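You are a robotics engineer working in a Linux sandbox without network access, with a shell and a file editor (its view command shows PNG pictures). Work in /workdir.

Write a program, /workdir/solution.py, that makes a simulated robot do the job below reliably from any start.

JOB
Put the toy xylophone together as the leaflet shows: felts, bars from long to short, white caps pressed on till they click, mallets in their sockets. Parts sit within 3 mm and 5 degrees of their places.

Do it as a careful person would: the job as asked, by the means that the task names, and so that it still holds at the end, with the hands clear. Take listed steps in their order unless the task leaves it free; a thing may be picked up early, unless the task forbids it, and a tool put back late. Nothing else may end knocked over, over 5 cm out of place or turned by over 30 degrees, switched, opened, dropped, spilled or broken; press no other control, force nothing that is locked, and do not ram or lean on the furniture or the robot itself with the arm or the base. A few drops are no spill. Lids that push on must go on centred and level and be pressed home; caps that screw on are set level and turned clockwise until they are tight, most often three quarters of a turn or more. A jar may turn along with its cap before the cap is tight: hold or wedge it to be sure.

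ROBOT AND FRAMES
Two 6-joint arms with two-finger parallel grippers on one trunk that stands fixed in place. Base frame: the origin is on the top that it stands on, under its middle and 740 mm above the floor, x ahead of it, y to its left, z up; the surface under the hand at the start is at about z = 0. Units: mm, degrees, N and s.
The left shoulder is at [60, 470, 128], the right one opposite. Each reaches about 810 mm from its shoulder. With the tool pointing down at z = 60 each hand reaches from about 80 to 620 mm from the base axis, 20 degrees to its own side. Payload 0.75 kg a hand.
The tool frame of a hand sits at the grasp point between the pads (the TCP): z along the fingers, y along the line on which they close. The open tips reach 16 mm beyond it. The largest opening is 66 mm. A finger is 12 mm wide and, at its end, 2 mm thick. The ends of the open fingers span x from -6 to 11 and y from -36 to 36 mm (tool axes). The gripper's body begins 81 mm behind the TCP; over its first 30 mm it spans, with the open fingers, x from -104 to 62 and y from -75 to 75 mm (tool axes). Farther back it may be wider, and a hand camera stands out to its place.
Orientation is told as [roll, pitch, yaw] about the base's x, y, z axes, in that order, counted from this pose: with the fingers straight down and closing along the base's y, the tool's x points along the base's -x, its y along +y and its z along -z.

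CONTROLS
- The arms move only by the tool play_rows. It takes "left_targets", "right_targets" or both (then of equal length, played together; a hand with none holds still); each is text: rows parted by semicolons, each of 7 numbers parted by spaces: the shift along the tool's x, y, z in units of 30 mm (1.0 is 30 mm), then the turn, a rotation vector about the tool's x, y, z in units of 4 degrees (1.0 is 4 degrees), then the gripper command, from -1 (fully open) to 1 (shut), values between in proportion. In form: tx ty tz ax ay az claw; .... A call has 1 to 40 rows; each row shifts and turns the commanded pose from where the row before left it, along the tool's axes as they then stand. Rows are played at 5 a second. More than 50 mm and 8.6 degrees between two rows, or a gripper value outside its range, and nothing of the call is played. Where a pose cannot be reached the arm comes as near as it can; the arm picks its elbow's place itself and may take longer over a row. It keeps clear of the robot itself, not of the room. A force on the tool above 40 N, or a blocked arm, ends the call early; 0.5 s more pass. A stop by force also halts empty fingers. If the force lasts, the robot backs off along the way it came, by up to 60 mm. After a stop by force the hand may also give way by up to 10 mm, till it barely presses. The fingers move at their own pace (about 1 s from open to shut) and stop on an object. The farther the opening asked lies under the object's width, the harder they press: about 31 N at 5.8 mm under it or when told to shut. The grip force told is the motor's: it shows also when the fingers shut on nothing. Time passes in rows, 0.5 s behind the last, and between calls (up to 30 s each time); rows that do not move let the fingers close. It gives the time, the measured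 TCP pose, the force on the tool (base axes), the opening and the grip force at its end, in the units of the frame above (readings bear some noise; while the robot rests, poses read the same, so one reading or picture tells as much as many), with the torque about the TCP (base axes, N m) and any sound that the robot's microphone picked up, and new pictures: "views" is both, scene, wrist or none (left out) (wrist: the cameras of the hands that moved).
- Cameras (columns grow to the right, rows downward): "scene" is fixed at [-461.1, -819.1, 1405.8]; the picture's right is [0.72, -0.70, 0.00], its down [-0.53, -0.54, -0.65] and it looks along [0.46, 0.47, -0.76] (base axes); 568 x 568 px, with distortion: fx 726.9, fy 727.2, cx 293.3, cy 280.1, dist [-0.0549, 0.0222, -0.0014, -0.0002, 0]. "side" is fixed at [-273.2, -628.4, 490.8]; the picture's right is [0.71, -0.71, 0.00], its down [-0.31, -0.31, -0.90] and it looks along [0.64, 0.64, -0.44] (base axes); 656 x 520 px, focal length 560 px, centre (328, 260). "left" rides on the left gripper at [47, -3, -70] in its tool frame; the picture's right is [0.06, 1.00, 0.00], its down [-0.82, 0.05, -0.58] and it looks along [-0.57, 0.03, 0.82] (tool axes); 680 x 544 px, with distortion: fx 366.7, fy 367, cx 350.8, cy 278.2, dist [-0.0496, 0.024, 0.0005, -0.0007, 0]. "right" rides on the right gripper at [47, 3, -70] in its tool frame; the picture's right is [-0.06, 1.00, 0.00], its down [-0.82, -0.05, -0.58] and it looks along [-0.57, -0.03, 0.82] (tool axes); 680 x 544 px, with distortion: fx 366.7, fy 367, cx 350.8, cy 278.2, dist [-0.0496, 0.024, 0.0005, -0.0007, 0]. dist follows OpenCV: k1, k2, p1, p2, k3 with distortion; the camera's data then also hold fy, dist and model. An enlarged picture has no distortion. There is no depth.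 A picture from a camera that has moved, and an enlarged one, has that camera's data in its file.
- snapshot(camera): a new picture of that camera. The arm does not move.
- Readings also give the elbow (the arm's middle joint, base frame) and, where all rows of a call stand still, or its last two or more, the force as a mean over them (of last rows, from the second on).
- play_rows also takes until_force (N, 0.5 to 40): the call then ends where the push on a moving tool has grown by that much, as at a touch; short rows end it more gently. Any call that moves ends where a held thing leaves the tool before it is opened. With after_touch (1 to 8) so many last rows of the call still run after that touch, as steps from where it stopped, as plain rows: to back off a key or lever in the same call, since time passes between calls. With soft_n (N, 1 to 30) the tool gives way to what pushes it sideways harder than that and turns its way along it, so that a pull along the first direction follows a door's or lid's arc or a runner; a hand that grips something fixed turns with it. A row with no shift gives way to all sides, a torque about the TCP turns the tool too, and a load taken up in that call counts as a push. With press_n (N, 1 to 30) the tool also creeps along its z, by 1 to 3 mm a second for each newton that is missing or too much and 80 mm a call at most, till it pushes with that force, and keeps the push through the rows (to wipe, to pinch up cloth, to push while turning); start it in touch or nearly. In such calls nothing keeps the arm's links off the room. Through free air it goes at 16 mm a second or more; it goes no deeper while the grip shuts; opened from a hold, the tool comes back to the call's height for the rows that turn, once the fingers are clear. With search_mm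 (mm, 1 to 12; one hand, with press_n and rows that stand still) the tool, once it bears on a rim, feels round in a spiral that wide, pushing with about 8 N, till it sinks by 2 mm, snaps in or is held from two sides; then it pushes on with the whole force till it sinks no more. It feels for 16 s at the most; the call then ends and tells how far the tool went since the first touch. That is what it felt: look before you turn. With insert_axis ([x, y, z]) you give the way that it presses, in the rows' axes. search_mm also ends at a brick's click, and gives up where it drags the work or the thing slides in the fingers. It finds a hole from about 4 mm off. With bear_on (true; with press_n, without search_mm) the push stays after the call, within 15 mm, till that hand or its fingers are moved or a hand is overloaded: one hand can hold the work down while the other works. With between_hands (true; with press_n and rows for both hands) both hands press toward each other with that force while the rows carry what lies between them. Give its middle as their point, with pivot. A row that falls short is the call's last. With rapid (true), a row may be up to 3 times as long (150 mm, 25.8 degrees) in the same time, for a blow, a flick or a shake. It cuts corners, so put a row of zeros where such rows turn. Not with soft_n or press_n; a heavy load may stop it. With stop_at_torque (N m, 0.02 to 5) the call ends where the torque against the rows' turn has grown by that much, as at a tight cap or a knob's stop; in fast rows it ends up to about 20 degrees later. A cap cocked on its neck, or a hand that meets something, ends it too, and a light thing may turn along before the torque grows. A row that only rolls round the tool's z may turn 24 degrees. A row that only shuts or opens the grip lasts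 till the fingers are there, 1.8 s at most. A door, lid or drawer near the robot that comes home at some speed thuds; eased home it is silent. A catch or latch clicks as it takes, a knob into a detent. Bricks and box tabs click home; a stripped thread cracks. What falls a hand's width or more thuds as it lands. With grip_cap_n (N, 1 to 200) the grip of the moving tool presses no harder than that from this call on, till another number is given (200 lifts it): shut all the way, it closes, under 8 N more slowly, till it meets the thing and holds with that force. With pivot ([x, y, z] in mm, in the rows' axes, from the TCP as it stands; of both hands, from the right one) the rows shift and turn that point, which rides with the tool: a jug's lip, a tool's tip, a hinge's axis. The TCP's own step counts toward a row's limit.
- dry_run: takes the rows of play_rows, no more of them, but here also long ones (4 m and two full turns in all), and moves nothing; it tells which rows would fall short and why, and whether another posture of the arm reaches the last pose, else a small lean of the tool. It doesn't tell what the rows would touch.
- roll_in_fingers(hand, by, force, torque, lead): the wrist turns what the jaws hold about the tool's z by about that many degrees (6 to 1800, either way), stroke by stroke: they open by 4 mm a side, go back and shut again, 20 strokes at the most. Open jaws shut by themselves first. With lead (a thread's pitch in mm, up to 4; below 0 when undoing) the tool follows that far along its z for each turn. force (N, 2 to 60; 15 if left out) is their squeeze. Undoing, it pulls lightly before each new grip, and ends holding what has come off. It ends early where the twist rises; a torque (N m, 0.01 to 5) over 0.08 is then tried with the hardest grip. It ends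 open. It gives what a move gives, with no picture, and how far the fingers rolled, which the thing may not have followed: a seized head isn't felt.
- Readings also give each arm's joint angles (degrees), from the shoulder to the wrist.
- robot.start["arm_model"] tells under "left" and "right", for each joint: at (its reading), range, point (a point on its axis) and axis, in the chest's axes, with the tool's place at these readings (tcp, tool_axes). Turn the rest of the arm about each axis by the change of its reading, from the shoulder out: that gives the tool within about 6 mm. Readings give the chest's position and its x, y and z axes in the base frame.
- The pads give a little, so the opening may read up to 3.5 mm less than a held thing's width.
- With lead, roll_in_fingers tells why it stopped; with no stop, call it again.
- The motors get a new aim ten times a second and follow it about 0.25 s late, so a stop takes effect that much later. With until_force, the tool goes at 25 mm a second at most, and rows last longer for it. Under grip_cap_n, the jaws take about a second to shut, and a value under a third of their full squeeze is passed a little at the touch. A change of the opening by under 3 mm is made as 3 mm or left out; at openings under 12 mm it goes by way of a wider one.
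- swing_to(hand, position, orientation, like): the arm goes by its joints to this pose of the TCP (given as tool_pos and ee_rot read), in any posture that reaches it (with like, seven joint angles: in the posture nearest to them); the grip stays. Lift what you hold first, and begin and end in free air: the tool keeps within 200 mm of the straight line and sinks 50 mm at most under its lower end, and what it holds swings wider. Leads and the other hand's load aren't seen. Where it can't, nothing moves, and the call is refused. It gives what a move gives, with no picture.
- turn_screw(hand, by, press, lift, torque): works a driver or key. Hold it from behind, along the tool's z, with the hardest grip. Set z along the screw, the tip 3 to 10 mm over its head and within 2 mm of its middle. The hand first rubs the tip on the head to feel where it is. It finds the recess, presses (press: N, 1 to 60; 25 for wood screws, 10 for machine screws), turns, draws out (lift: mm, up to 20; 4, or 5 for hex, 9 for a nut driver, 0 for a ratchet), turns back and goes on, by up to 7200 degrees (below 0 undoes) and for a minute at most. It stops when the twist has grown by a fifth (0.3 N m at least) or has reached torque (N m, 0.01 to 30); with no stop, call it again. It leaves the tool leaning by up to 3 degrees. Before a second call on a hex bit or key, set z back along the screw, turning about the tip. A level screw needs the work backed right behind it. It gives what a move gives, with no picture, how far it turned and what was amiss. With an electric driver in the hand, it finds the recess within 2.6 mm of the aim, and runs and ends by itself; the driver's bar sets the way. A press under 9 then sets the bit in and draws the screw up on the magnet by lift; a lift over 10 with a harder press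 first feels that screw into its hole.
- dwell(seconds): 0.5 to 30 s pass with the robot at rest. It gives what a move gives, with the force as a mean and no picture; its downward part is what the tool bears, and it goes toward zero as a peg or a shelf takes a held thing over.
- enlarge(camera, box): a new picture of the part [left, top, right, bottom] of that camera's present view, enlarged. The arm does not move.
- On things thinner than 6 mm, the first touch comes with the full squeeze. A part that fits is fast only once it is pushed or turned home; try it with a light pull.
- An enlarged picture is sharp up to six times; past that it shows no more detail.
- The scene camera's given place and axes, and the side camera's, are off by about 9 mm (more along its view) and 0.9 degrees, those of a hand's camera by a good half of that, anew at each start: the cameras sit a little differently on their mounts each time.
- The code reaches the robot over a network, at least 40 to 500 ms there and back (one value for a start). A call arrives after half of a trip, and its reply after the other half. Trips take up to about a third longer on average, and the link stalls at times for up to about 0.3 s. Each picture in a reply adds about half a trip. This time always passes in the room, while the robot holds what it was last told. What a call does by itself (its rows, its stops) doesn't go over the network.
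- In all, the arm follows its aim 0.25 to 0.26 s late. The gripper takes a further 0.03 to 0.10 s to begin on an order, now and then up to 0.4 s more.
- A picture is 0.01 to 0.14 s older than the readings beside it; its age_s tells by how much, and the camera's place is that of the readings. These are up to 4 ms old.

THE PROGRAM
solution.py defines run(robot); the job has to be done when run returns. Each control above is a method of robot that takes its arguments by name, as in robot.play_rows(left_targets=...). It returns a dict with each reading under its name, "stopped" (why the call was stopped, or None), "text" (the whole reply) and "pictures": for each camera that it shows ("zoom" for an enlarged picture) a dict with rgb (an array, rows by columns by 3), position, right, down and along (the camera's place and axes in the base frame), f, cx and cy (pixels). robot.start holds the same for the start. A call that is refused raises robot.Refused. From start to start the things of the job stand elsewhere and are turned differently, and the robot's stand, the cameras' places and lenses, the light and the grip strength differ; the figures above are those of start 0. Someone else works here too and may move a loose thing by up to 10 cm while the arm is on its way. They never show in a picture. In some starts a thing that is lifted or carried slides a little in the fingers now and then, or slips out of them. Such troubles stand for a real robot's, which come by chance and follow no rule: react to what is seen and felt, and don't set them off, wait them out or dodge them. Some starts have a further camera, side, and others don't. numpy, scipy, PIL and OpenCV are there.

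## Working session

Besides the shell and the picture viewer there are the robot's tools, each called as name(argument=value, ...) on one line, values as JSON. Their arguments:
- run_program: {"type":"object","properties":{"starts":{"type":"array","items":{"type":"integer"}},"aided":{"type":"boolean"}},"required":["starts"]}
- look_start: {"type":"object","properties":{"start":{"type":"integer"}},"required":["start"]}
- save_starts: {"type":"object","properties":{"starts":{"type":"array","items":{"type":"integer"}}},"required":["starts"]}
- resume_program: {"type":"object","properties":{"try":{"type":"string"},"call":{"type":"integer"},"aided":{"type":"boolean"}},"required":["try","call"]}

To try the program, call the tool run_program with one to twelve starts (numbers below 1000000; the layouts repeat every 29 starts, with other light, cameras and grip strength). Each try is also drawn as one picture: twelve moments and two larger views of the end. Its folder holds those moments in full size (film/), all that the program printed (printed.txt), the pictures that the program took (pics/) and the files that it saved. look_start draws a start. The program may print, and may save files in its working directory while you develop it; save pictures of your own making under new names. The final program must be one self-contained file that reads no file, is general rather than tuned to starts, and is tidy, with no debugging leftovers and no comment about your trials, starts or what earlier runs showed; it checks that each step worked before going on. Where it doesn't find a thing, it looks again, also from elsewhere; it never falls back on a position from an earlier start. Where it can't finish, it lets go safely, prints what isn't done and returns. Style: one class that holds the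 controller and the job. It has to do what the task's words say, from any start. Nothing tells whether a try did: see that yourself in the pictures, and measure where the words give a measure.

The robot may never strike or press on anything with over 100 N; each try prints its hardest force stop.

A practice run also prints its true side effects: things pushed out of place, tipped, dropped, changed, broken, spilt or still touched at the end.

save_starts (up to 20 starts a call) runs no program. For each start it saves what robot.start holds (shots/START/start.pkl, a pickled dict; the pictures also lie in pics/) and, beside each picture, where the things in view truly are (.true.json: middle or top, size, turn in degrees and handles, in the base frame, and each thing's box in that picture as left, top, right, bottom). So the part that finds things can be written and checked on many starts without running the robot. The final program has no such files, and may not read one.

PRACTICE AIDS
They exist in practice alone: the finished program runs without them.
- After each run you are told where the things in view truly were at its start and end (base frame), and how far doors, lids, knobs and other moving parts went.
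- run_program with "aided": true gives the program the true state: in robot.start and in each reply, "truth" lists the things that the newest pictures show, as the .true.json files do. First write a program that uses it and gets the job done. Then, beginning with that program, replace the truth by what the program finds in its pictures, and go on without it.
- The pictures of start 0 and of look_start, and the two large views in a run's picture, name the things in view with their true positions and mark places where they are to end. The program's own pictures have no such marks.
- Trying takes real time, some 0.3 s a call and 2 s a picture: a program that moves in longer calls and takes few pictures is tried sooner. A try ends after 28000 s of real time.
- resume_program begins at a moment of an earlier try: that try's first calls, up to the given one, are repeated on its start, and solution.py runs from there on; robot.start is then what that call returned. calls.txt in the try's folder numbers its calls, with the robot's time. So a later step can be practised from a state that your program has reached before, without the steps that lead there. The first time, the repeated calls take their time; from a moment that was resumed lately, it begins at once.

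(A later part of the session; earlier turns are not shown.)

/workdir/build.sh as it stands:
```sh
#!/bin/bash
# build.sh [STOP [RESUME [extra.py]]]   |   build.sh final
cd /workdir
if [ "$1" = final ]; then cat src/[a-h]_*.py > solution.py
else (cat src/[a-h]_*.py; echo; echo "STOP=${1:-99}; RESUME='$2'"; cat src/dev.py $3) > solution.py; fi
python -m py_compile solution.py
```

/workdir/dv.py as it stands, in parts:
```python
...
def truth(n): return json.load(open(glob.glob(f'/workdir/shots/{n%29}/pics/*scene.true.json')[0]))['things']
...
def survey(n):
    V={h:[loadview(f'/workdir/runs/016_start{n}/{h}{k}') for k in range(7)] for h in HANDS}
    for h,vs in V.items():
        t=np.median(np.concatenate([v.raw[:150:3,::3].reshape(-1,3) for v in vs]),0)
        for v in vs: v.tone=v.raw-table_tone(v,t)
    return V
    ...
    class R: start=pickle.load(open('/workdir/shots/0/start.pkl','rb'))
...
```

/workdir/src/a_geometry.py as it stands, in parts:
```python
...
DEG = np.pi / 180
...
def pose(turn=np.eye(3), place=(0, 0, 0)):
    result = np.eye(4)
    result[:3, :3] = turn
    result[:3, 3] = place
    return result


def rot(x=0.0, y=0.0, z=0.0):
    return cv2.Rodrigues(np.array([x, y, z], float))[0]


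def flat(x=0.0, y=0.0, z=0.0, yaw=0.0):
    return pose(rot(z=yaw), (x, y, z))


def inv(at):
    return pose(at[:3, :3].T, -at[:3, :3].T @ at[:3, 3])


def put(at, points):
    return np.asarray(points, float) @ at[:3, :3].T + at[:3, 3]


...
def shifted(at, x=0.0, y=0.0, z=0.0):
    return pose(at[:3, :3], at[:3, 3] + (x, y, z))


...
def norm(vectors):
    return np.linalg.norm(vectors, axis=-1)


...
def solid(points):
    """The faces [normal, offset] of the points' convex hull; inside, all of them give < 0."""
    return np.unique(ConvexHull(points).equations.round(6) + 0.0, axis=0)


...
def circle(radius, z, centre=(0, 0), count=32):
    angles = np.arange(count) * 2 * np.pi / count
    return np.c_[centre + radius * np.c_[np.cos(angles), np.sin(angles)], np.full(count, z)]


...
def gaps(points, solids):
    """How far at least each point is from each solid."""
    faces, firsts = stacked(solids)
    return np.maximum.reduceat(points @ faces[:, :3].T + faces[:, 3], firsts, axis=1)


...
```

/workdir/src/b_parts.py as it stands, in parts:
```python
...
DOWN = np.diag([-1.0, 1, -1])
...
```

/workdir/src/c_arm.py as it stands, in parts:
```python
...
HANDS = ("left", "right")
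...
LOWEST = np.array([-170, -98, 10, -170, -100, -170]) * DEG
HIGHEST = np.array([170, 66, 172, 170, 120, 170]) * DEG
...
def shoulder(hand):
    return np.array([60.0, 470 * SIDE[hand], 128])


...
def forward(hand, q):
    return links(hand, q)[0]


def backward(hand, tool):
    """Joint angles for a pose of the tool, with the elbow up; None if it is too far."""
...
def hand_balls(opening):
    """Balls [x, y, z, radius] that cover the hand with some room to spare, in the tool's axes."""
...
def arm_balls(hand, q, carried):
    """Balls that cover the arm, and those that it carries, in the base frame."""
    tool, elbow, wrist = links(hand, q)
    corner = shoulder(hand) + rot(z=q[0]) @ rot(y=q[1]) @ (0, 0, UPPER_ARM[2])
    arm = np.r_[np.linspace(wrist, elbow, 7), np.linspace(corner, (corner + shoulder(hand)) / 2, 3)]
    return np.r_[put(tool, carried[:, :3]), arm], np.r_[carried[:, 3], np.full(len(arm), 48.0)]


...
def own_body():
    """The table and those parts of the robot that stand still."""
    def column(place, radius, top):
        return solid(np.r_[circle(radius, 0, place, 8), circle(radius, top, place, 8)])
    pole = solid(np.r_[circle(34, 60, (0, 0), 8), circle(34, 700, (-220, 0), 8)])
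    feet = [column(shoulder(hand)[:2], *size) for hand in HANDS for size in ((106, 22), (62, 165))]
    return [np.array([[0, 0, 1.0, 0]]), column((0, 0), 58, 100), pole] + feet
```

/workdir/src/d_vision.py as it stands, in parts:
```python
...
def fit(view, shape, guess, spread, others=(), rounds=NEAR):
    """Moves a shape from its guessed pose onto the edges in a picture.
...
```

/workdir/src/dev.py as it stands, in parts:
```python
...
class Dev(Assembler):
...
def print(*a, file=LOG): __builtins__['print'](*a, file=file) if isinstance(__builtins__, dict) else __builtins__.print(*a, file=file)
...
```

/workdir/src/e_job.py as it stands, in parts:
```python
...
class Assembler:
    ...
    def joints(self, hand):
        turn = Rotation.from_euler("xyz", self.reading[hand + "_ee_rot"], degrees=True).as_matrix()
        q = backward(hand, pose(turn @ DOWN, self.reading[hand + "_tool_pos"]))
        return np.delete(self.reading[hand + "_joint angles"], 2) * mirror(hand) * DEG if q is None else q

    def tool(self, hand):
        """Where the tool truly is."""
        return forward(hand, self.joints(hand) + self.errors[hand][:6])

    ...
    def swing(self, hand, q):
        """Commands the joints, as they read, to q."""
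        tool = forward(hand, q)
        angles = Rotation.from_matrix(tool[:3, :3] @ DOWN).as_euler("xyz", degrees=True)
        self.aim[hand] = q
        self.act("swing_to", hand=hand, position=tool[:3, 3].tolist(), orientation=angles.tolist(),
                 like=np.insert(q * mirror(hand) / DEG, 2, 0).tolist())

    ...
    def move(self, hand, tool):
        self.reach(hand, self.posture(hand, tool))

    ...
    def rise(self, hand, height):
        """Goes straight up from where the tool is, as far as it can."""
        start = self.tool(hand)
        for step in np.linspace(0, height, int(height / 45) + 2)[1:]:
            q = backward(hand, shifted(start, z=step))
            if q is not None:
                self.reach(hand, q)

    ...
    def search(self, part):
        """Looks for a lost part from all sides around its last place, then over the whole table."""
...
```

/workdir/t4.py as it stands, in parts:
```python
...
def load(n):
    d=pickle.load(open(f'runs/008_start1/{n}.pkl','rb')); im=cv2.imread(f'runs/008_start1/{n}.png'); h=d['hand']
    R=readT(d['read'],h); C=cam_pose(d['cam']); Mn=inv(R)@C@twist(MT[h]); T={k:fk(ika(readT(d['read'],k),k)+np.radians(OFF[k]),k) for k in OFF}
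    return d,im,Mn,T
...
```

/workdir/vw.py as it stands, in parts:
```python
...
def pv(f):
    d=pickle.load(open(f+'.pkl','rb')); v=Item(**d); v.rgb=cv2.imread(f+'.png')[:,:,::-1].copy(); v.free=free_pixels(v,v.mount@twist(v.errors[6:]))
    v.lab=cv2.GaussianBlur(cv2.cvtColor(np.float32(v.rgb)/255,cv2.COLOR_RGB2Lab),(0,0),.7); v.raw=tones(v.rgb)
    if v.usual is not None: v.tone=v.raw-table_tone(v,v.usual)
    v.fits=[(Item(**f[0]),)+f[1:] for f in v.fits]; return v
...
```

```bash
cd /workdir && sed -n '/PART 18 /,/TROUBLE/p' runs/019_start8/log.txt | cut -c1-190 | grep -v -E "^      (xy|Fz)" | head -48; python - <<'E'
import pickle
d=pickle.load(open('/workdir/shots/0/start.pkl','rb'))
print(d['arm_model']['left']['range'])
E
```

```text
PART 18 mallet 1 call 985 t 966.5 17:22:34
  plan mallet 1 right cost 20.0 lean 20 at [500. -96.  15.] stop [185.    0.    7.6]
   fit 109 part  3 share 0.86 n 240 d [-0.  -0.   0.2] [ 1.9 -4.8  0. ] sd [0.4  0.4  0.11 1.14 0.06 0.84]
   992 play_rows claw 0.27 w 23.8 F [-11.9, -7.1, -2.6] [ 503.2 -128.2  117.5]
   fit 110 part  3 share 0.86 n 345 d [ 0. -0.  0.] [ 0.8 -0.2  0.6] sd [0.4  0.38 0.07 0.96 0.03 0.45]
   glide right [ 495.5 -101.7   28.7] entry 0 end -0.3 miss [-0.5  0.2] ang [-0.06  0.26 -0.  ] q [ 34.9  43.5  63.8  19.1  63.2 -69.3]
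      z  [23.7 17.2 11.2  5.6  3.8  0.4 -0.3]
      lag [-4.4 -4.9 -4.9 -6.  -5.6 -6.9 -6.7]
   1002 play_rows claw 1.00 w 8.8 F [-0.9, -1.0, 3.1] [ 495.7 -101.6   28.8]
   fit 111 part  3 share 0.85 n 274 d [ 0.   0.1 -0.1] [-0.2 -0.2  0.1] sd [0.7  0.38 0.05 1.08 0.03 0.24]
   fit 111 part  4 share 0.86 n 276 d [ 0.   0.1 -0.1] [-0.3 -0.2  0.1] sd [1.49 0.53 0.05 1.8  0.03 0.31]
   glide right [185.7   1.8  16.8] entry 9 end 2.7 miss [-0.2  0.4] ang [-0.02  0.04  0.05] q [  74.2   45.9   59.2    3.5   90.4 -167.2]
      z  [33.6 27.4 21.2 16.4 13.3 11.7  9.4  7.3  5.7  3.2  2.7  2.7  2.7]
      lag [-3.3 -3.5 -3.6 -3.6 -3.8 -3.3 -3.6 -3.8 -3.3 -3.8 -2.   0.3 -3.3]
   1022 play_rows claw 0.42 w 18.8 F [1.2, 4.4, 0.3] [185.8   1.7  19.5]
   1026 play_rows claw -1.00 w 66.0 F [3.3, 11.5, -1.8] [185.8   2.2  93. ]
  plan mallet 1 left cost 7.7 lean 27 at [185.   -0.    7.6] stop None
   fit 112 part  3 share 0.86 n 282 d [0.  0.  0.1] [ 1.   0.7 -0.8] sd [0.4  0.39 0.09 1.48 0.06 0.78]
   1033 play_rows claw 0.27 w 24.2 F [-2.1, 1.7, 2.7] [208.4  43.  101.2]
   fit 113 part  3 share 0.84 n 265 d [ 0. -0.  0.] [-0.2  0.4 -0.4] sd [0.4  0.38 0.07 1.43 0.04 0.51]
   glide left [186.9   5.5  19.1] entry 0 end -0.6 miss [0.5 0.9] ang [-0.   -0.15  0.18] q [-64.7  24.8 102.  -35.2  42.9  83.9]
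      z  [21.6 14.5  9.4  5.6  3.4  1.9 -0.6]
      lag [-2.  -3.  -2.4 -2.4 -2.3 -1.8 -2.4]
   1043 play_rows claw 1.00 w 8.8 F [-3.3, 6.9, 5.0] [186.    6.9  18.2]
   fit 114 part  3 share 0.80 n 273 d [ 0.   3.7 -0.4] [ 0.1 -0.4 -0.6] sd [0.7  0.34 0.05 1.12 0.04 0.27]
   fit 114 part  4 share 0.80 n 283 d [ 0.1  3.8 -0.4] [-0.2 -0.4 -0.8] sd [1.49 0.56 0.05 2.37 0.04 0.4 ]
   fit 114 frame 3 share 0.74 n 416 d [-0.   0.1  0. ] [-1.   0.   1.3] sd [0.13 0.09 0.07 0.25 0.16 0.22]
   fit 114 frame 1 share 0.66 n 118 d [-0.  0.  0.] [-0.  0. -0.] sd [0.18 0.14 0.08 0.27 0.24 0.36]
   glide left [358.9 291.   76.2] entry 32 end 0.7 miss [0.2 0.2] ang [-0.01  0.04  0.08] q [  1.2   6.3 131.9 -74.4  71.  -39.4]
      z  [51.6 45.3 40.7 37.9 34.6 32.1 30.7 29.2 26.6 24.4 21.6 17.8 12.3  6.9  2.5  0.8  0.8  0.7  0.8  0.7  0.7]
      lag [-1.8 -2.1 -1.2 -0.3 -1.1 -1.6 -1.  -0.4 -1.  -1.2 -1.1 -1.  -1.  -0.4 -0.8 -0.3  0.7  1.6  2.7  3.6 -1. ]
   1071 play_rows claw 0.42 w 18.8 F [3.5, 0.1, 0.5] [358.8 291.1  75.1]
   1074 play_rows claw -1.00 w 66.0 F [-0.1, -0.4, -4.5] [357.3 345.9 102.5]
   fit 115 frame 3 share 0.73 n 546 d [-0.1  0.1  0.1] [ 0.2 -0.5  1.5] sd [0.11 0.08 0.08 0.26 0.21 0.17]
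   fit 115 frame 1 share 0.73 n 277 d [-0. -0. -0.] [0.1 0.  0.1] sd [0.15 0.11 0.1  0.28 0.29 0.33]
   fit 115 part  3 share 0.81 n 185 d [ 0.  -1.2 -2.4] [ 0.1 -1.4  1.4] sd [1.5  1.27 0.15 2.   0.11 1.11]
  check mallet 1 False False
TROUBLE mallet 1 call 1075 pic 115 it is not seen in its place
[[-175.0, 175.0], [-104.0, 70.0], [0.0, 0.0], [2.0, 178.0], [-175.0, 175.0], [-105.0, 126.0], [-175.0, 175.0]]
```

```bash
cd /workdir && cat > x1.py <<'E'

def run(robot):
    job = Dev(robot); job.survey(); h='left'
    q0=job.joints(h); print(q0/DEG, job.tool(h)[:3,3], file=sys.stdout)
    T=forward(h,q0)
    d=T[:3,:3].T@np.array([0,0,-5.])/30
    r=robot.dry_run(left_targets=';'.join(['%.3f %.3f %.3f 0 0 0 0'%tuple(d)]*7)); print(r['text'], file=sys.stdout)
    for dx,dy,dz in [(0,0,-6),(0,0,-10),(0,0,-14),(0,0,-20),(0,-10,-12),(0,-20,-12),(10,0,-12),(-10,0,-12),(0,10,0),(0,20,0),(0,40,0),(0,0,30)]:
        try: job.swing(h,backward(h,shifted(T,dx,dy,dz))); o='ok %.1f'%job.reading['t']
        except RuntimeError as e: o=str(e)
        print(dx,dy,dz,o,job.joints(h)/DEG,file=sys.stdout)
    p=robot.snapshot(camera='scene')
E
./build.sh 99 019_start14/s05 x1.py
```

```text
(no output)
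```

resume_program(try="019_start14", call=355)

```text
start 14: the program ran to its end; ended at 451 s after 14 calls; force stops 0; side effects: none; picture: runs/020_start14/film.png
truly, at the start (base frame, mm): xylophone frame middle [280.0, -12.0, 28.0], turned -90.0 degrees; felt strip middle [412.0, 10.0, 13.0], turned -87.0 degrees; felt strip middle [459.0, 12.0, 13.0], turned -87.0 degrees; red xylophone bar middle [269.0, -355.0, 5.0], turned -93.0 degrees; orange xylophone bar middle [319.0, 287.0, 5.0], turned -82.0 degrees; yellow xylophone bar middle [172.0, -337.0, 5.0], turned -88.0 degrees; green xylophone bar middle [27.0, 328.0, 5.0], turned 22.0 degrees; teal xylophone bar middle [278.0, 452.0, 5.0], turned -15.0 degrees; blue xylophone bar middle [52.0, -146.0, 5.0], turned -12.0 degrees; purple xylophone bar middle [166.0, 24.0, 5.0], turned -98.0 degrees; pink xylophone bar middle [332.0, -409.0, 5.0], turned -72.0 degrees; wooden mallet middle [420.0, -291.0, 15.0], turned -177.0 degrees; wooden mallet middle [465.0, -288.0, 15.0], turned 3.0 degrees; pin cap middle [457.0, 321.0, 7.0], turned -101.0 degrees; pin cap middle [391.0, 381.0, 7.0], turned -75.0 degrees; pin cap middle [257.0, 316.0, 7.0], turned 24.0 degrees
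truly, at the end (base frame, mm): xylophone frame middle [280.0, -12.0, 28.0], turned -90.0 degrees; felt strip middle [240.0, 2.0, 33.0], turned -87.0 degrees; felt strip middle [321.0, 2.0, 33.0], turned -93.0 degrees; red xylophone bar middle [281.0, 136.0, 40.0], turned -180.0 degrees; orange xylophone bar middle [280.0, 97.0, 40.0], turned 0.0 degrees; yellow xylophone bar middle [280.0, 58.0, 40.0], turned 0.0 degrees; green xylophone bar middle [27.0, 328.0, 5.0], turned 22.0 degrees; teal xylophone bar middle [278.0, 452.0, 5.0], turned -15.0 degrees; blue xylophone bar middle [52.0, -146.0, 5.0], turned -12.0 degrees; purple xylophone bar middle [166.0, 24.0, 5.0], turned -98.0 degrees; pink xylophone bar middle [332.0, -409.0, 5.0], turned -72.0 degrees; wooden mallet middle [420.0, -291.0, 15.0], turned -177.0 degrees; wooden mallet middle [465.0, -288.0, 15.0], turned 3.0 degrees; pin cap middle [457.0, 321.0, 7.0], turned -101.0 degrees; pin cap middle [391.0, 381.0, 7.0], turned -75.0 degrees; pin cap middle [257.0, 316.0, 7.0], turned 24.0 degrees
[-126.    -9.2  145.1   15.7   69.1   20.3] [ 20.8 325.   43.7]
left hand would fall short: row 5, 6 (row 5: the arm would meet the robot's body; short by 5.0 mm and 0.0 degrees; another posture of the arm reaches the last pose)
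0 0 -6 ok 443.0 [-125.9   -8.1  145.5   15.6   67.6   20. ]
0 0 -10 ok 443.9 [-125.9   -7.1  145.7   15.7   66.6   19.8]
0 0 -14 ok 444.9 [-126.    -6.4  146.    15.9   65.7   19.5]
0 0 -20 ok 445.8 [-126.    -5.2  146.5   16.    63.9   18.7]
0 -10 -12 ok 446.8 [-124.6   -5.1  145.1   16.5   65.6   20.2]
0 -20 -12 ok 447.8 [-123.3   -4.   143.6   17.1   65.6   21.2]
10 0 -12 refused: it found no way there; nothing moved [-123.3   -4.   143.6   17.1   65.6   21.2]
-10 0 -12 ok 449.1 [-127.7   -5.   144.7   15.2   66.2   18.2]
0 10 0 refused: it found no way there; nothing moved [-127.7   -5.   144.7   15.2   66.2   18.2]
0 20 0 refused: it found no way there; nothing moved [-127.7   -5.   144.7   15.2   66.2   18.2]
0 40 0 refused: it found no way there; nothing moved [-127.7   -5.   144.7   15.2   66.2   18.2]
0 0 30 ok 450.9 [-126.2  -13.5  143.2   15.1   76.3   22.2]
```

```bash
cd /workdir && cat > t14.py <<'E'
from dv import *
J=job('runs/019_start14/s05.pkl')
h='left'; T=forward(h,np.array([-126.,-9.2,145.1,15.7,69.1,20.3])*DEG)
print(T.round(2))
for d in [(0,0,0),(0,0,-20),(0,-10,-12),(10,0,-12),(-10,0,-12),(0,10,0),(0,0,30)]:
    q=backward(h,shifted(T,*d)); P,R=arm_balls(h,q,hand_balls(40)); G=gaps(P,own_body())-R[:,None]
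    i=G[:,4].argmin(); Tq=forward(h,q)
    print(d,G.min(0).round(1), put(inv(Tq),P[i]).round(), 'dist to axis', (norm(P[:,:2]-shoulder(h)[:2])-R)[P[:,2]<250].min().round(1))
E
python t14.py; ls runs/020_start14/pics | head
```

```text
[[  0.8    0.41   0.44  18.48]
 [  0.38  -0.91   0.17 326.92]
 [  0.47   0.03  -0.88  41.99]
 [  0.     0.     0.     1.  ]]
(0, 0, 0) [ 25.9 160.4 183.9  22.1  49.1 573.3 613.9] [ 13. -64. -84.] dist to axis 111.5
(0, 0, -20) [  5.9 160.4 181.3  19.2  49.1 573.3 613.9] [ 13. -64. -84.] dist to axis 111.5
(0, -10, -12) [ 13.9 151.2 173.2  28.4  58.4 564.  604.7] [ 13. -64. -84.] dist to axis 120.1
(10, 0, -12) [ 13.9 160.7 186.1  17.   45.3 569.4 610.1] [ 13. -64. -84.] dist to axis 106.7
(-10, 0, -12) [ 13.9 164.2 179.7  23.   56.8 577.1 617.7] [ 26. -45. -47.] dist to axis 116.9
(0, 10, 0) [ 25.9 169.7 193.1  14.   43.7 582.5 623.1] [ 26. -45. -47.] dist to axis 103.0
(0, 0, 30) [ 55.9 160.4 187.8  33.9  49.1 573.3 613.9] [ 13. -64. -84.] dist to axis 111.5
410_scene.json
410_scene.png
```

```bash
cd /workdir && cat > t15.py <<'E'
from dv import *
R=[]
for n in range(29):
    for t in truth(n):
        c=np.array(t['centre'][:2]); d=min(norm(c-shoulder(h)[:2]) for h in HANDS)
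        if 'bar' in t['name'] or 'cap' in t['name']: R.append((round(d),round(norm(c)),n,t['name'][:10],c.round(),round(t['yaw'])))
for r in sorted(R,key=lambda r:r[0])[:8]: print(r)
print()
for r in sorted(R,key=lambda r:r[1])[:6]: print(r)
print()
for r in sorted(R,key=lambda r:-r[0])[:6]: print(r)
E
python t15.py
cat > x1.py <<'E'

def run(robot):
    job = Dev(robot); job.survey(); h='left'; job.rise(h,120); out=[]; rng=np.random.default_rng(0)
    T0=forward(h,job.aim[h])
    def row(A,B):
        D=inv(A)@B; return '%.4f %.4f %.4f %.4f %.4f %.4f -0.2'%(*(D[:3,3]/30),*(Rotation.from_matrix(D[:3,:3]).as_rotvec()/DEG/4))
    while len(out)<150:
        a=rng.uniform(-130,-50)*DEG; R=rot(*rng.normal(0,.3,2),0)@rot(z=rng.uniform(-np.pi,np.pi))@DOWN; z=rng.choice([20,20,20,60,120])
        u=np.array([np.cos(a),np.sin(a),0]); far=pose(R,shoulder(h)*(1,1,0)+u*260+(0,0,z)); Ts=[shifted(far,*(-u*s)) for s in np.arange(0,181,5)]
        qs=[backward(h,T) for T in Ts[:20]]
        if any(q is None or (q<LOWEST).any() or (q>HIGHEST).any() or q[4]<.3 for q in qs) or abs(qs[0][5]-job.aim[h][5])>2.4: continue
        Ts=[T0,shifted(far,z=80)]+Ts
        try: r=robot.dry_run(left_targets=';'.join(row(A,B) for A,B in zip(Ts,Ts[1:])))
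        except robot.Refused as e: continue
        out.append((Ts,r['text']))
    pickle.dump(out,open('probe.pkl','wb'))
E
./build.sh 99 019_start14/s05 x1.py
```

```text
(130, 349, 12, 'pin cap', array([ 74., 341.]), -147)
(145, 346, 2, 'purple xyl', array([100., 331.]), 41)
(146, 329, 14, 'green xylo', array([ 27., 328.]), 22)
(152, 537, 16, 'green xylo', array([210., 494.]), -45)
(155, 391, 22, 'yellow xyl', array([ 164., -355.]), 175)
(162, 442, 20, 'pin cap', array([202., 393.]), -121)
(172, 418, 20, 'blue xylop', array([ 198., -368.]), 131)
(173, 411, 19, 'pin cap', array([195., 362.]), 160)

(461, 88, 21, 'yellow xyl', array([87., 10.]), -79)
(444, 97, 8, 'blue xylop', array([93., 27.]), -97)
(423, 116, 4, 'blue xylop', array([105., -49.]), -99)
(422, 120, 2, 'blue xylop', array([109.,  51.]), -115)
(443, 124, 6, 'pink xylop', array([120.,  31.]), 10)
(411, 125, 10, 'purple xyl', array([108.,  62.]), -128)

(657, 774, 11, 'pin cap', array([701., 327.]), 148)
(637, 661, 8, 'yellow xyl', array([ 633., -191.]), 172)
(614, 698, 12, 'pin cap', array([642., 274.]), -63)
(603, 698, 11, 'yellow xyl', array([ 635., -289.]), -120)
(596, 698, 1, 'red xyloph', array([ 631., -299.]), -47)
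(592, 718, 18, 'purple xyl', array([636., 333.]), 71)
```

resume_program(try="019_start14", call=355)

```text
start 14: the program ran to its end; ended at 481 s after 153 calls; force stops 0; side effects: none; picture: runs/021_start14/film.png
truly, at the start (base frame, mm): xylophone frame middle [280.0, -12.0, 28.0], turned -90.0 degrees; felt strip middle [412.0, 10.0, 13.0], turned -87.0 degrees; felt strip middle [459.0, 12.0, 13.0], turned -87.0 degrees; red xylophone bar middle [269.0, -355.0, 5.0], turned -93.0 degrees; orange xylophone bar middle [319.0, 287.0, 5.0], turned -82.0 degrees; yellow xylophone bar middle [172.0, -337.0, 5.0], turned -88.0 degrees; green xylophone bar middle [27.0, 328.0, 5.0], turned 22.0 degrees; teal xylophone bar middle [278.0, 452.0, 5.0], turned -15.0 degrees; blue xylophone bar middle [52.0, -146.0, 5.0], turned -12.0 degrees; purple xylophone bar middle [166.0, 24.0, 5.0], turned -98.0 degrees; pink xylophone bar middle [332.0, -409.0, 5.0], turned -72.0 degrees; wooden mallet middle [420.0, -291.0, 15.0], turned -177.0 degrees; wooden mallet middle [465.0, -288.0, 15.0], turned 3.0 degrees; pin cap middle [457.0, 321.0, 7.0], turned -101.0 degrees; pin cap middle [391.0, 381.0, 7.0], turned -75.0 degrees; pin cap middle [257.0, 316.0, 7.0], turned 24.0 degrees
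truly, at the end (base frame, mm): xylophone frame middle [280.0, -12.0, 28.0], turned -90.0 degrees; felt strip middle [240.0, 2.0, 33.0], turned -87.0 degrees; felt strip middle [321.0, 2.0, 33.0], turned -93.0 degrees; red xylophone bar middle [281.0, 136.0, 40.0], turned -180.0 degrees; orange xylophone bar middle [280.0, 97.0, 40.0], turned 0.0 degrees; yellow xylophone bar middle [280.0, 58.0, 40.0], turned 0.0 degrees; green xylophone bar middle [27.0, 328.0, 5.0], turned 22.0 degrees; teal xylophone bar middle [278.0, 452.0, 5.0], turned -15.0 degrees; blue xylophone bar middle [52.0, -146.0, 5.0], turned -12.0 degrees; purple xylophone bar middle [166.0, 24.0, 5.0], turned -98.0 degrees; pink xylophone bar middle [332.0, -409.0, 5.0], turned -72.0 degrees; wooden mallet middle [420.0, -291.0, 15.0], turned -177.0 degrees; wooden mallet middle [465.0, -288.0, 15.0], turned 3.0 degrees; pin cap middle [457.0, 321.0, 7.0], turned -101.0 degrees; pin cap middle [391.0, 381.0, 7.0], turned -75.0 degrees; pin cap middle [257.0, 316.0, 7.0], turned 24.0 degrees
```

```bash
cd /workdir && cat > t16.py <<'E'
from dv import *
import re
O=pickle.load(open('runs/021_start14/probe.pkl','rb')); B=[]
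for Ts,t in O:
    m=re.search(r'row (\d+): the arm would meet the robot',t)
    if m and int(m[1])>3: k=int(m[1]); B.append((Ts[k-1],Ts[k]))
print(len(O),len(B)); print(O[0][1][:200]); print(O[1][1][:200])
S=shoulder('left'); 
Ts=[shifted(a,*((b-a)[:3,3]/2)) for a,b in B]; pickle.dump(Ts,open('probe_b.pkl','wb'))
D=np.array([[(norm(P[:,:2]-S[:2])-R).min(), norm(T[:2,3]-S[:2]),T[2,3]] for T in Ts for P,R in [(put(T,hand_balls(40)[:,:3]),hand_balls(40)[:,3])]])
for z in (20,60,120): print(z,np.sort(D[D[:,2]==z,0]).round().astype(int))
# fit: balls on tool axis vs column
def f(x):
    out=[]
    for T in Ts:
        P=put(T,np.array([(0,0,0),(0,0,-40),(0,0,-80),(0,0,-120),(0,0,-160),(-70,0,-110),(50,0,-80),(0,55,-85),(0,-55,-85)])); R=x[:9]
        r=norm(P[:,:2]-S[:2]); out.append((np.hypot(r,np.maximum(P[:,2]-x[9],0))-R).min())
    return np.array(out)
for top in (60,130,200):
    r=least_squares(f,np.r_[np.full(9,130.),top],loss='soft_l1',f_scale=3); print(r.x.round(),np.percentile(f(r.x),[0,10,50,90,100]).round(1))
E
python t16.py
```

```text
150 132
left hand would fall short: row 24, 25, 26, 27, 28, 29, 30, 31, 32, 33, 34, 35, 36, 37, 38 (row 24: the arm would meet the robot's body; short by 4.0 mm and 0.0 degrees; no clear posture reaches the l
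every row is in reach
20 [ 34  42  44  47  49  51  67  68  69  69  70  72  73  75  75  76  76  77  78  78  78  79  79  80  82  84  85  85  86  86  87  87  88  88  89  89  90  90  91
  91  91  91  91  92  92  92  92  93  95  95  96  96  97  97  98  98  98  98  98 100 100 100 101 102 102 103 103 104 104 104 105 105 105 105 105 105 107 107
 112 120 123 130]
60 [ 8 24 50 52 52 54 54 63 63 64 64 64 67 70 70 70 71 72 73 74 75 77 78 87 88 94 95]
120 [-12  -9  -7  -5  -3   4   4   6   6   9  13  14  19  19  20  21  22  23  33  35  40  44  44]
[133. 130. 158. 123. 127. 157. 136. 152. 147.  20.] [-25.2 -11.1  -0.5  12.   43.3]
[111. 154. 166. 144. 131. 144. 132. 143. 142.  30.] [-25.8 -12.4  -0.1   9.5  43.3]
[133. 107. 165. 199. 138.  40. 102. 142. 145.  20.] [-20.9 -10.9  -0.6  12.8  40.4]
```

```bash
cd /workdir && cat >> t16.py <<'E'
print()
from scipy.optimize import differential_evolution
def boxd(P,x):
    q=np.abs(P-(S[0]+x[0],S[1],0))-x[1:4]; return norm(np.maximum(q,0))+np.minimum(q.max(-1),0)
def cyld(P,x):
    q=np.stack([norm(P[...,:2]-(S[0]+x[0],S[1]))-x[1],P[...,2]-x[3]],-1); return norm(np.maximum(q,0))+np.minimum(q.max(-1),0)
H=hand_balls(40); PP=np.array([put(T,H[:,:3]) for T in Ts])
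for name,g in (('box',boxd),('cyl',cyld)):
    f=lambda x:(g(PP,x)-H[:,3]).min(1)-x[4]
    r=differential_evolution(lambda x:np.abs(f(x)).mean(),[(-60,60),(40,200),(40,200),(0,150),(-20,80)],seed=0,maxiter=60,polish=False); print(name,r.x.round(),np.percentile(f(r.x),[0,5,10,50,90,95,100]).round(1))
L=np.array([(0,0,0),(0,0,-40),(0,0,-80),(0,0,-120),(0,0,-160),(-70,0,-110),(50,0,-80),(0,55,-85),(0,-55,-85),(0,30,-20),(0,-30,-20)]); PP=np.array([put(T,L) for T in Ts])
for name,g in (('box',boxd),('cyl',cyld)):
    f=lambda x:(g(PP,x)-np.r_[x[4:11],x[11],x[11],x[12],x[12]]).min(1)
    r=differential_evolution(lambda x:np.abs(f(x)).mean(),[(-60,60),(40,200),(40,200),(0,150)]+[(0,100)]*9,seed=0,maxiter=150,polish=False); print(name,r.x.round(),np.percentile(f(r.x),[0,5,10,50,90,95,100]).round(1))
E
python t16.py | tail -n 4
```

```text
box [-1. 40. 57. 62. 42.] [-21.5 -11.4  -8.1  -0.1   8.   11.9  34.3]
cyl [-6. 57. 95. 54. 50.] [-21.  -11.6  -7.3   0.1   7.4  11.1  30. ]
box [-7. 42. 80. 77. 44. 37. 73. 61. 98. 56. 37. 45. 39.] [-16.3 -12.9 -10.1  -0.2   9.5  13.4  36.5]
cyl [-8. 84. 68. 75. 45. 50. 52. 72. 39. 60. 37. 47. 40.] [-17.9 -12.5  -9.2   0.1   8.   12.8  37.9]
```

```bash
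cd /workdir && sed -i 's/a=rng.uniform(-130,-50)\*DEG/a=rng.uniform(-30,90)*DEG/; s/shoulder(h)\*(1,1,0)+u\*260/u*200/; s/rng.choice(\[20,20,20,60,120\])/rng.choice([20,20,20,60,120,200])/; s/len(out)<150/len(out)<120/' x1.py && ./build.sh 99 019_start14/s05 x1.py
```

```text
(no output)
```

resume_program(try="019_start14", call=355)

```text
start 14: the program ran to its end; ended at 474 s after 123 calls; force stops 0; side effects: none; picture: runs/022_start14/film.png
truly, at the start (base frame, mm): xylophone frame middle [280.0, -12.0, 28.0], turned -90.0 degrees; felt strip middle [412.0, 10.0, 13.0], turned -87.0 degrees; felt strip middle [459.0, 12.0, 13.0], turned -87.0 degrees; red xylophone bar middle [269.0, -355.0, 5.0], turned -93.0 degrees; orange xylophone bar middle [319.0, 287.0, 5.0], turned -82.0 degrees; yellow xylophone bar middle [172.0, -337.0, 5.0], turned -88.0 degrees; green xylophone bar middle [27.0, 328.0, 5.0], turned 22.0 degrees; teal xylophone bar middle [278.0, 452.0, 5.0], turned -15.0 degrees; blue xylophone bar middle [52.0, -146.0, 5.0], turned -12.0 degrees; purple xylophone bar middle [166.0, 24.0, 5.0], turned -98.0 degrees; pink xylophone bar middle [332.0, -409.0, 5.0], turned -72.0 degrees; wooden mallet middle [420.0, -291.0, 15.0], turned -177.0 degrees; wooden mallet middle [465.0, -288.0, 15.0], turned 3.0 degrees; pin cap middle [457.0, 321.0, 7.0], turned -101.0 degrees; pin cap middle [391.0, 381.0, 7.0], turned -75.0 degrees; pin cap middle [257.0, 316.0, 7.0], turned 24.0 degrees
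truly, at the end (base frame, mm): xylophone frame middle [280.0, -12.0, 28.0], turned -90.0 degrees; felt strip middle [240.0, 2.0, 33.0], turned -87.0 degrees; felt strip middle [321.0, 2.0, 33.0], turned -93.0 degrees; red xylophone bar middle [281.0, 136.0, 40.0], turned -180.0 degrees; orange xylophone bar middle [280.0, 97.0, 40.0], turned 0.0 degrees; yellow xylophone bar middle [280.0, 58.0, 40.0], turned 0.0 degrees; green xylophone bar middle [27.0, 328.0, 5.0], turned 22.0 degrees; teal xylophone bar middle [278.0, 452.0, 5.0], turned -15.0 degrees; blue xylophone bar middle [52.0, -146.0, 5.0], turned -12.0 degrees; purple xylophone bar middle [166.0, 24.0, 5.0], turned -98.0 degrees; pink xylophone bar middle [332.0, -409.0, 5.0], turned -72.0 degrees; wooden mallet middle [420.0, -291.0, 15.0], turned -177.0 degrees; wooden mallet middle [465.0, -288.0, 15.0], turned 3.0 degrees; pin cap middle [457.0, 321.0, 7.0], turned -101.0 degrees; pin cap middle [391.0, 381.0, 7.0], turned -75.0 degrees; pin cap middle [257.0, 316.0, 7.0], turned 24.0 degrees
```

```bash
cd /workdir && cat > t17.py <<'E'
from dv import *
import re
O=pickle.load(open('runs/022_start14/probe.pkl','rb')); B=[]
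for Ts,t in O:
    m=re.search(r'row (\d+): the arm would meet the robot',t)
    if m and int(m[1])>3: k=int(m[1]); B.append((Ts[k-1],Ts[k]))
print(len(O),len(B), set(re.sub(r'[\d.]+','',m) for _,t in O for m in re.findall(r'\(row \d+: ([^;]*)',t)))
Ts=[shifted(a,*((b-a)[:3,3]/2)) for a,b in B]; H=hand_balls(40)
def cl(T,S): return (gaps(put(T,H[:,:3]),S)-H[:,3:]).min()
D=np.array([(cl(T,own_body()[1:3]),T[2,3]) for T in Ts])
for z in (20,60,120,200): print(z,np.sort(D[D[:,1]==z,0]).round().astype(int))
T2=pickle.load(open('probe_b.pkl','rb')); c=shoulder('left')[:2]
S=[solid(np.concatenate([circle(r,z,c,12) for r,z in ((116,0),(116,70),(95,105),(55,125))]))]
print(np.percentile([cl(T,S) for T in T2],[0,10,50,90,95,98,100]))
E
python t17.py
```

```text
120 104 {'the arm is stretched', "the arm would meet the robot's body", 'joint  at its end ( is at the shoulder)'}
20 [-47 -37 -36 -35 -34 -31 -30 -29 -29 -28 -27 -27 -26 -26 -26 -26 -25 -25 -25 -25 -24 -24 -23 -22 -22 -22 -21 -21 -21 -21 -21 -20 -19 -19 -18 -18 -18 -18 -18
 -17 -17 -17 -16 -15 -15 -14 -14 -13 -12 -10  -8  -8  -6  -6]
60 [-23 -22 -22 -21 -21 -20 -20 -19 -18 -18 -17 -16 -15 -15 -14 -14 -14 -12 -12 -10]
120 [-43 -32 -27 -26 -25 -24 -19 -19 -16 -14 -14 -13 -12 -12 -12 -11  -8  -8  -7  -6  -5  -3]
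200 [-46 -16 -14 -13 -11 -10  -8  -4]
[-32.03 -16.42  -9.02  -0.13   3.35   8.04  24.27]
```

```bash
cd /workdir && cat > t18.py <<'E'
from vw import *
rng=np.random.default_rng(0); T=[];F=[]
for run in ('018_start0','019_start1','019_start8','019_start14','019_start26'):
    for f in sorted(glob.glob(f'runs/{run}/p*.pkl'))[28:116]:
        d=pickle.load(open(f,'rb')); fr=[x for x in d['fits'] if len(x[0]['solids'])>9]
        if not fr or len(fr[0])<6 or d['quiet']: continue
        v=pv(f[:-4]); sh,at,oth,share,g,sp=[x for x in v.fits if len(x[0].solids)>9][0]
        r=fit(v,sh,g,sp,oth); T.append((r.share,r.count,norm(r.at[:3,3]-g[:3,3])))
        for k in range(3):
            a=rng.uniform(0,6.3); s=rng.uniform(10,100); g2=shifted(g@flat(yaw=rng.normal(0,5)*DEG*(k>0)),s*np.cos(a),s*np.sin(a)) if k<2 else g@flat(rng.choice([-1,1])*rng.uniform(12,80),rng.normal(0,2))
            r=fit(v,sh,g2,sp,oth); F.append((r.share,r.count,k))
T=np.array(T);F=np.array(F); print(len(T),np.sort(T[:,0])[:12],np.percentile(T[:,1],[0,10,50]),np.percentile(T[:,2],[50,90,100]))
for k in range(3): print(k,np.percentile(F[(F[:,2]==k)&(F[:,1]>25),0],[10,50,75,90,97,100]))
E
time python t18.py
```

```text
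102 [0.55 0.58 0.59 0.59 0.6  0.6  0.61 0.61 0.62 0.62 0.63 0.63] [106.04 234.91 497.69] [0.69 1.21 2.42]
0 [0.09 0.16 0.21 0.27 0.38 0.57]
1 [0.07 0.12 0.15 0.23 0.32 0.37]
2 [0.16 0.25 0.37 0.5  0.6  0.72]
real	0m26.775s
user	0m51.106s
sys	0m0.641s
```

```bash
cd /workdir && cat > x1.py <<'E'

import re
def run(robot):
    job = Dev(robot); job.survey(); h='left'; q0=job.joints(h); T0=forward(h,job.aim[h] if 0 else q0)
    print(q0/DEG,file=sys.stdout)
    def row(A,B):
        D=inv(A)@B; return '%.4f %.4f %.4f %.4f %.4f %.4f 1'%(*(D[:3,3]/30),*(Rotation.from_matrix(D[:3,:3]).as_rotvec()/DEG/4))
    for q6 in (160,120,80,40,0,-80,-160):
        a=q0.copy(); a[4]=96*DEG; b=a.copy(); b[5]=q6*DEG; Q=[q0]+list(np.linspace(a,b,5))
        for k in range(30): c=b.copy(); c[4]+=k*DEG; Q.append(c)
        Ts=[forward(h,q) for q in Q]
        r=robot.dry_run(left_targets=';'.join(row(A,B) for A,B in zip(Ts,Ts[1:]))); m=re.search(r'\(row (\d+): ([^;]*)',r['text'])
        print(q6, m and (round(Q[int(m[1])][4]/DEG),m[2]),file=sys.stdout)
    T=job.tool(h)
    for dz in (10,20,30):
        job.move(h,shifted(T,z=dz)); print(job.reading['t'],job.aim[h]/DEG,job.reading['left_joint angles'],file=sys.stdout)
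E
./build.sh 99 019_start1/t0177 x1.py
```

```text
(no output)
```

resume_program(try="019_start1", call=177)

```text
start 1: the program ran to its end; ended at 221 s after 10 calls; force stops 0; side effects: xylo felt1 is still touched; picture: runs/023_start1/film.png
truly, at the start (base frame, mm): xylophone frame middle [343.0, 26.0, 28.0], turned -94.0 degrees; felt strip middle [459.0, 27.0, 13.0], turned -89.0 degrees; felt strip middle [507.0, 27.0, 13.0], turned -89.0 degrees; red xylophone bar middle [631.0, -299.0, 5.0], turned -47.0 degrees; orange xylophone bar middle [589.0, 480.0, 5.0], turned -117.0 degrees; yellow xylophone bar middle [159.0, -27.0, 5.0], turned -98.0 degrees; green xylophone bar middle [224.0, 313.0, 5.0], turned 160.0 degrees; teal xylophone bar middle [314.0, 483.0, 5.0], turned -39.0 degrees; blue xylophone bar middle [106.0, -258.0, 5.0], turned -119.0 degrees; purple xylophone bar middle [165.0, 112.0, 5.0], turned -172.0 degrees; pink xylophone bar middle [300.0, -326.0, 5.0], turned 86.0 degrees; wooden mallet middle [468.0, -241.0, 15.0], turned 180.0 degrees; wooden mallet middle [512.0, -241.0, 15.0], turned 0.0 degrees; pin cap middle [400.0, 480.0, 7.0], turned -128.0 degrees; pin cap middle [446.0, 202.0, 7.0], turned 172.0 degrees; pin cap middle [223.0, 187.0, 7.0], turned -65.0 degrees
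truly, at the end (base frame, mm): xylophone frame middle [343.0, 26.0, 28.0], turned -94.0 degrees; felt strip middle [304.0, 43.0, 33.0], turned -91.0 degrees; felt strip middle [384.0, 206.0, 339.0], turned -20.0 degrees; red xylophone bar middle [631.0, -299.0, 5.0], turned -47.0 degrees; orange xylophone bar middle [589.0, 480.0, 5.0], turned -117.0 degrees; yellow xylophone bar middle [159.0, -27.0, 5.0], turned -98.0 degrees; green xylophone bar middle [224.0, 313.0, 5.0], turned 160.0 degrees; teal xylophone bar middle [314.0, 483.0, 5.0], turned -39.0 degrees; blue xylophone bar middle [106.0, -258.0, 5.0], turned -119.0 degrees; purple xylophone bar middle [165.0, 112.0, 5.0], turned -172.0 degrees; pink xylophone bar middle [300.0, -326.0, 5.0], turned 86.0 degrees; wooden mallet middle [468.0, -241.0, 15.0], turned 180.0 degrees; wooden mallet middle [512.0, -241.0, 15.0], turned 0.0 degrees; pin cap middle [400.0, 480.0, 7.0], turned -128.0 degrees; pin cap middle [446.0, 202.0, 7.0], turned 172.0 degrees; pin cap middle [223.0, 187.0, 7.0], turned -65.0 degrees
[-42.4   4.7  62.1   0.3 113.  160.8]
160 None
120 None
80 None
40 None
0 None
-80 None
-160 None
218.9 [-42.4   5.7  57.9   0.3 115.6 160.8] [42.3, 5.8, 0.0, 59.0, -0.3, 115.2, -160.8]
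219.8 [-42.3   6.9  54.2   0.2 118.2 160.7] [42.3, 7.0, 0.0, 55.1, -0.3, 117.9, -160.8]
220.7 [-42.3   8.3  50.    0.2 120.9 160.7] [42.3, 8.4, 0.0, 50.9, -0.3, 120.6, -160.8]
```

```bash
cd /workdir && sed -n '/PART 10 /,/PART 12 /p;/PART 17 /,/PART 18 /p' runs/019_start8/log.txt | grep -v -E "^      (xy)|fit |play_rows" | cut -c1-170; grep -E "plan " runs/019_start8/log.txt | cut -c1-100 | head -18 | awk '{print $2,$3,$4,$6,$8}' | tr '\n' ';'
```

```text
PART 10 cap 1 call 586 t 593.5 17:09:51
  plan cap 1 left cost 3.9 lean 15 at [140. 338.   7.] stop None
   glide left [139.2 332.6  21.5] entry 0 end -0.2 miss [ 0.4 -0.3] ang [-0.1  -0.04 -0.01] q [-62.6 -10.4 147.6   2.2  59.1  15.7]
      z  [25.3 19.4 13.6  7.8  4.9  2.6  0.8 -0.2]
      lag [0.6 0.7 0.9 0.6 0.8 0.5 0.7 0.7]
      Fz [4.6 4.5 4.7 5.9 4.3 4.2 4.4 4.8]
   glide left [388.7 -20.6  66.7] entry 9 end 4.2 miss [ 0.1 -0.7] ang [-0.44 -0.11 -0.1 ] q [-56.4  40.6  59.2   2.9  66.  170.8]
      z  [27.2 20.4 13.  11.6  7.9  8.   8.2  6.1  4.3  4.5  4.2]
      lag [-11.3 -12.1 -14.9 -14.3 -16.  -14.  -11.7 -11.8 -11.6  -9.5 -14.6]
      Fz [ 2.4  2.2  1.6  1.9  1.1  0.5  1.8  2.2  3.2  3.  -1. ]
   EXTRA 624 {'heard': 'snap'}
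   glide left [388.7 -20.6  60.7] entry 12 end 5.8 miss [-0.2 -0. ] ang [-0.25 -0.18  0.13] q [-56.4  40.8  59.8   3.2  65.3 170.4]
      z  [9.2 7.2 7.1 7.2 6.9 6.9 5.8 5.8]
      lag [-4.7 -4.7 -2.8 -0.8  1.   3.   4.  -5.7]
      Fz [ 2.1  2.3  5.9  9.6 13.6 14.6 14.3 -1.2]
  check cap 1 True True
PART 11 cap 2 call 631 t 634.6 17:11:05
  plan cap 2 left cost 2.5 lean 15 at [358. 342.   7.] stop None
   glide left [361.2 347.7  21.5] entry 0 end -0.5 miss [ 0.5 -0.1] ang [ 0.02  0.04 -0.15] q [-12.3  10.1 121.3 -18.9  56.  -55.5]
      z  [23.9 18.  12.3  7.1  4.1  1.9  0.4 -0.5]
      lag [-0.7 -0.6 -0.3 -0.5 -0.7 -0.9 -0.5 -0.4]
      Fz [4.9 5.  4.5 4.5 4.7 5.4 4.4 3.8]
   glide left [385.9  16.9  65.7] entry 9 end 0.7 miss [-0.4  0.8] ang [0.19 0.15 0.07] q [-54.5  33.4  71.9   3.   61.  172.1]
      z  [28.6 24.6 19.6 16.7 13.9 12.2  8.4  7.5  5.5  2.9  1.4  0.9  0.8  0.7  0.7  0.6  0.6  0.7]
      lag [-8.2 -6.2 -5.2 -3.8 -3.5 -3.2 -5.1 -4.  -4.  -4.6 -3.7 -2.8 -1.9 -1.1 -0.   0.9  1.9 -3.2]
      Fz [ 3.   3.8  4.6  3.9  5.2  4.6  2.3  3.   3.9  2.9  4.1  5.5  6.2 10.4 11.6 11.5 11.9  4.2]
   EXTRA 680 {'heard': 'snap'}
   glide left [385.9  16.9  59.7] entry 12 end 4.6 miss [ 0.7 -1.1] ang [-0.27 -0.23 -0.07] q [-54.5  33.9  72.7   3.1  59.1 172. ]
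      z  [6.7 6.7 6.7 6.4 6.3 6.2 6.1 5.8 4.6 4.6]
      lag [-2.   0.1  2.3  4.1  6.2  8.4 10.5 12.7 13.9 -4.1]
      Fz [ 5.   5.8  8.5 13.3 14.5 16.5 16.7 18.7 19.7  0.3]
  check cap 2 True True
PART 12 cap 3 call 687 t 687.5 17:13:18
PART 17 cap 8 call 920 t 903.2 17:20:51
  plan cap 8 left cost 1.5 lean 0 at [538. 612.   7.] stop None
   glide left [536.5 609.2  22.5] entry 0 end 0.4 miss [-1.2 -0.6] ang [-0.17  0.37 -0.03] q [ 17.5  34.9  78.2  -1.5  69.  143.5]
      z  [20.  15.4  9.8  6.   1.2  0.4]
      lag [-4.3 -2.8 -2.4 -2.3 -4.7 -4.4]
      Fz [2.5 3.  4.2 3.9 1.8 1. ]
   glide left [367.8 244.3  70.3] entry 9 end 0.0 miss [-0.4  0.4] ang [ 0.07  0.2  -0.05] q [ -34.6    9.5  107.2   -2.5   63.6 -135.7]
      z  [27.7 24.4 19.1 14.9 12.7  9.6  7.6  6.9  4.2  2.9  0. ]
      lag [-4.5 -1.8 -1.1 -1.2 -1.  -2.2 -2.1 -0.9 -1.5 -0.9 -1.4]
      Fz [2.4 3.5 4.1 4.9 4.3 3.4 3.4 4.7 4.5 4.7 3.9]
   glide left [367.8 244.3  64.3] entry 12 end 0.2 miss [ 0.7 -0.3] ang [-0.2  -0.05 -0.09] q [ -34.5   10.4  108.2   -2.6   61.4 -135.5]
      z  [5.6 5.6 5.1 3.7 1.5 0.2]
      lag [1.4 4.  6.1 7.4 7.9 8.2]
      Fz [11.5 16.4 19.2 19.6 19.2 20.2]
  check cap 8 True False
  push_home cap 8
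   EXTRA 981 {'heard': 'snap'}
   glide left [372.3 238.3  72.7] entry 14 end 3.5 miss [ 0.3 -0.1] ang [-0.25 -0.17  0.13] q [-35.4  10.9 104.   -1.5  66.3  -2.1]
      z  [35.5 29.7 24.  19.6 17.4 15.7 13.1 11.6  9.3  7.8  5.1  4.5  4.4  4.2  3.5]
      lag [-1.3 -1.1 -0.8 -1.3 -1.2 -0.9 -1.5 -1.  -1.3 -0.8 -1.   1.6  4.5  7.3 -1.6]
      Fz [ 3.5  4.7  4.6  4.6  5.   4.4  4.   4.3  4.3  4.1  4.6 12.  17.4 19.3  2.5]
PART 18 mallet 1 call 985 t 966.5 17:22:34
felt 1 left 4.4 12;felt 2 left 3.0 0;red bar right 1.3 10;orange bar left 3.3 10;yellow bar right 8.4 30;green bar left 1.9 0;teal bar left 1.9 0;teal bar left 1.9 0;teal bar left 2.0 0;blue bar left 10.5 30;purple bar left 1.8 0;pink bar right 9.6 0;pink bar left 2.0 0;cap 1 left 3.9 15;cap 2 left 2.5 15;cap 3 left 2.1 15;cap 4 left 1.4 0;cap 5 left 1.4 0;
```

```bash
cd /workdir && sed -n '/PART 6 /,/PART 7 /p' runs/019_start8/log.txt | grep -v -E "^      " | cut -c1-150 | head -16
```

```text
PART 6 teal bar call 366 t 385.5 17:06:48
  plan teal bar left cost 1.9 lean 0 at [548. 468.   5.] stop None
   fit 54 part  3 share 0.86 n 330 d [-0.   0.1  1.6] [-0.2 -1.1 -0. ] sd [0.4  0.33 0.09 0.17 0.07 0.49]
   371 play_rows claw -0.21 w 40.0 F [0.8, 1.0, 2.5] [548.  466.7 111.8]
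   fit 55 part  3 share 0.07 n 28 d [ 0.   0.  -2.9] [2.  0.1 0. ] sd [0.4  0.38 0.26 0.72 0.17 0.84]
   fit 55 part  4 share 0.16 n 62 d [-0.  -0.   2.9] [3.3 9.8 0.2] sd [0.4  0.39 0.16 0.71 0.12 0.73]
   fit 55 part  4 share 0.84 n 275 d [-0.1 -0.1  1.2] [ 1.6  2.4 -1.1] sd [0.6  0.27 0.12 0.2  0.14 0.39]
  plan teal bar left cost 1.9 lean 0 at [508.6 509.5   3.9] stop None
   fit 56 part  3 share 0.31 n 114 d [-0.  -0.1 -0.6] [ 8.9  4.6 -0.4] sd [0.4  0.39 0.17 0.59 0.1  0.83]
   fit 56 part  4 share 0.85 n 366 d [-0.1  0.2 -0.6] [10.   9.3  0.8] sd [0.36 0.34 0.09 0.15 0.06 0.47]
  plan teal bar left cost 2.0 lean 0 at [499.1 519.3   4.8] stop None
   fit 57 part  3 share 0.85 n 332 d [ 0.  0. -0.] [-0.1  0.1  0.3] sd [0.4  0.33 0.09 0.18 0.07 0.5 ]
   381 play_rows claw -0.21 w 40.0 F [12.4, 1.5, -0.6] [499.  522.7 114.6]
   fit 58 part  3 share 0.85 n 326 d [ 0.  -0.1  0. ] [ 0.1  0.2 -0.2] sd [0.39 0.24 0.06 0.13 0.05 0.3 ]
   glide left [498.7 522.   20.2] entry 0 end -0.4 miss [-0.3 -0.5] ang [ 0.04 -0.06  0.05] q [  7.8  25.5  95.4  -1.3  60.5 102.6]
   392 play_rows claw 1.00 w 23.0 F [-0.5, -0.2, 3.8] [498.4 521.1  19.2]
```

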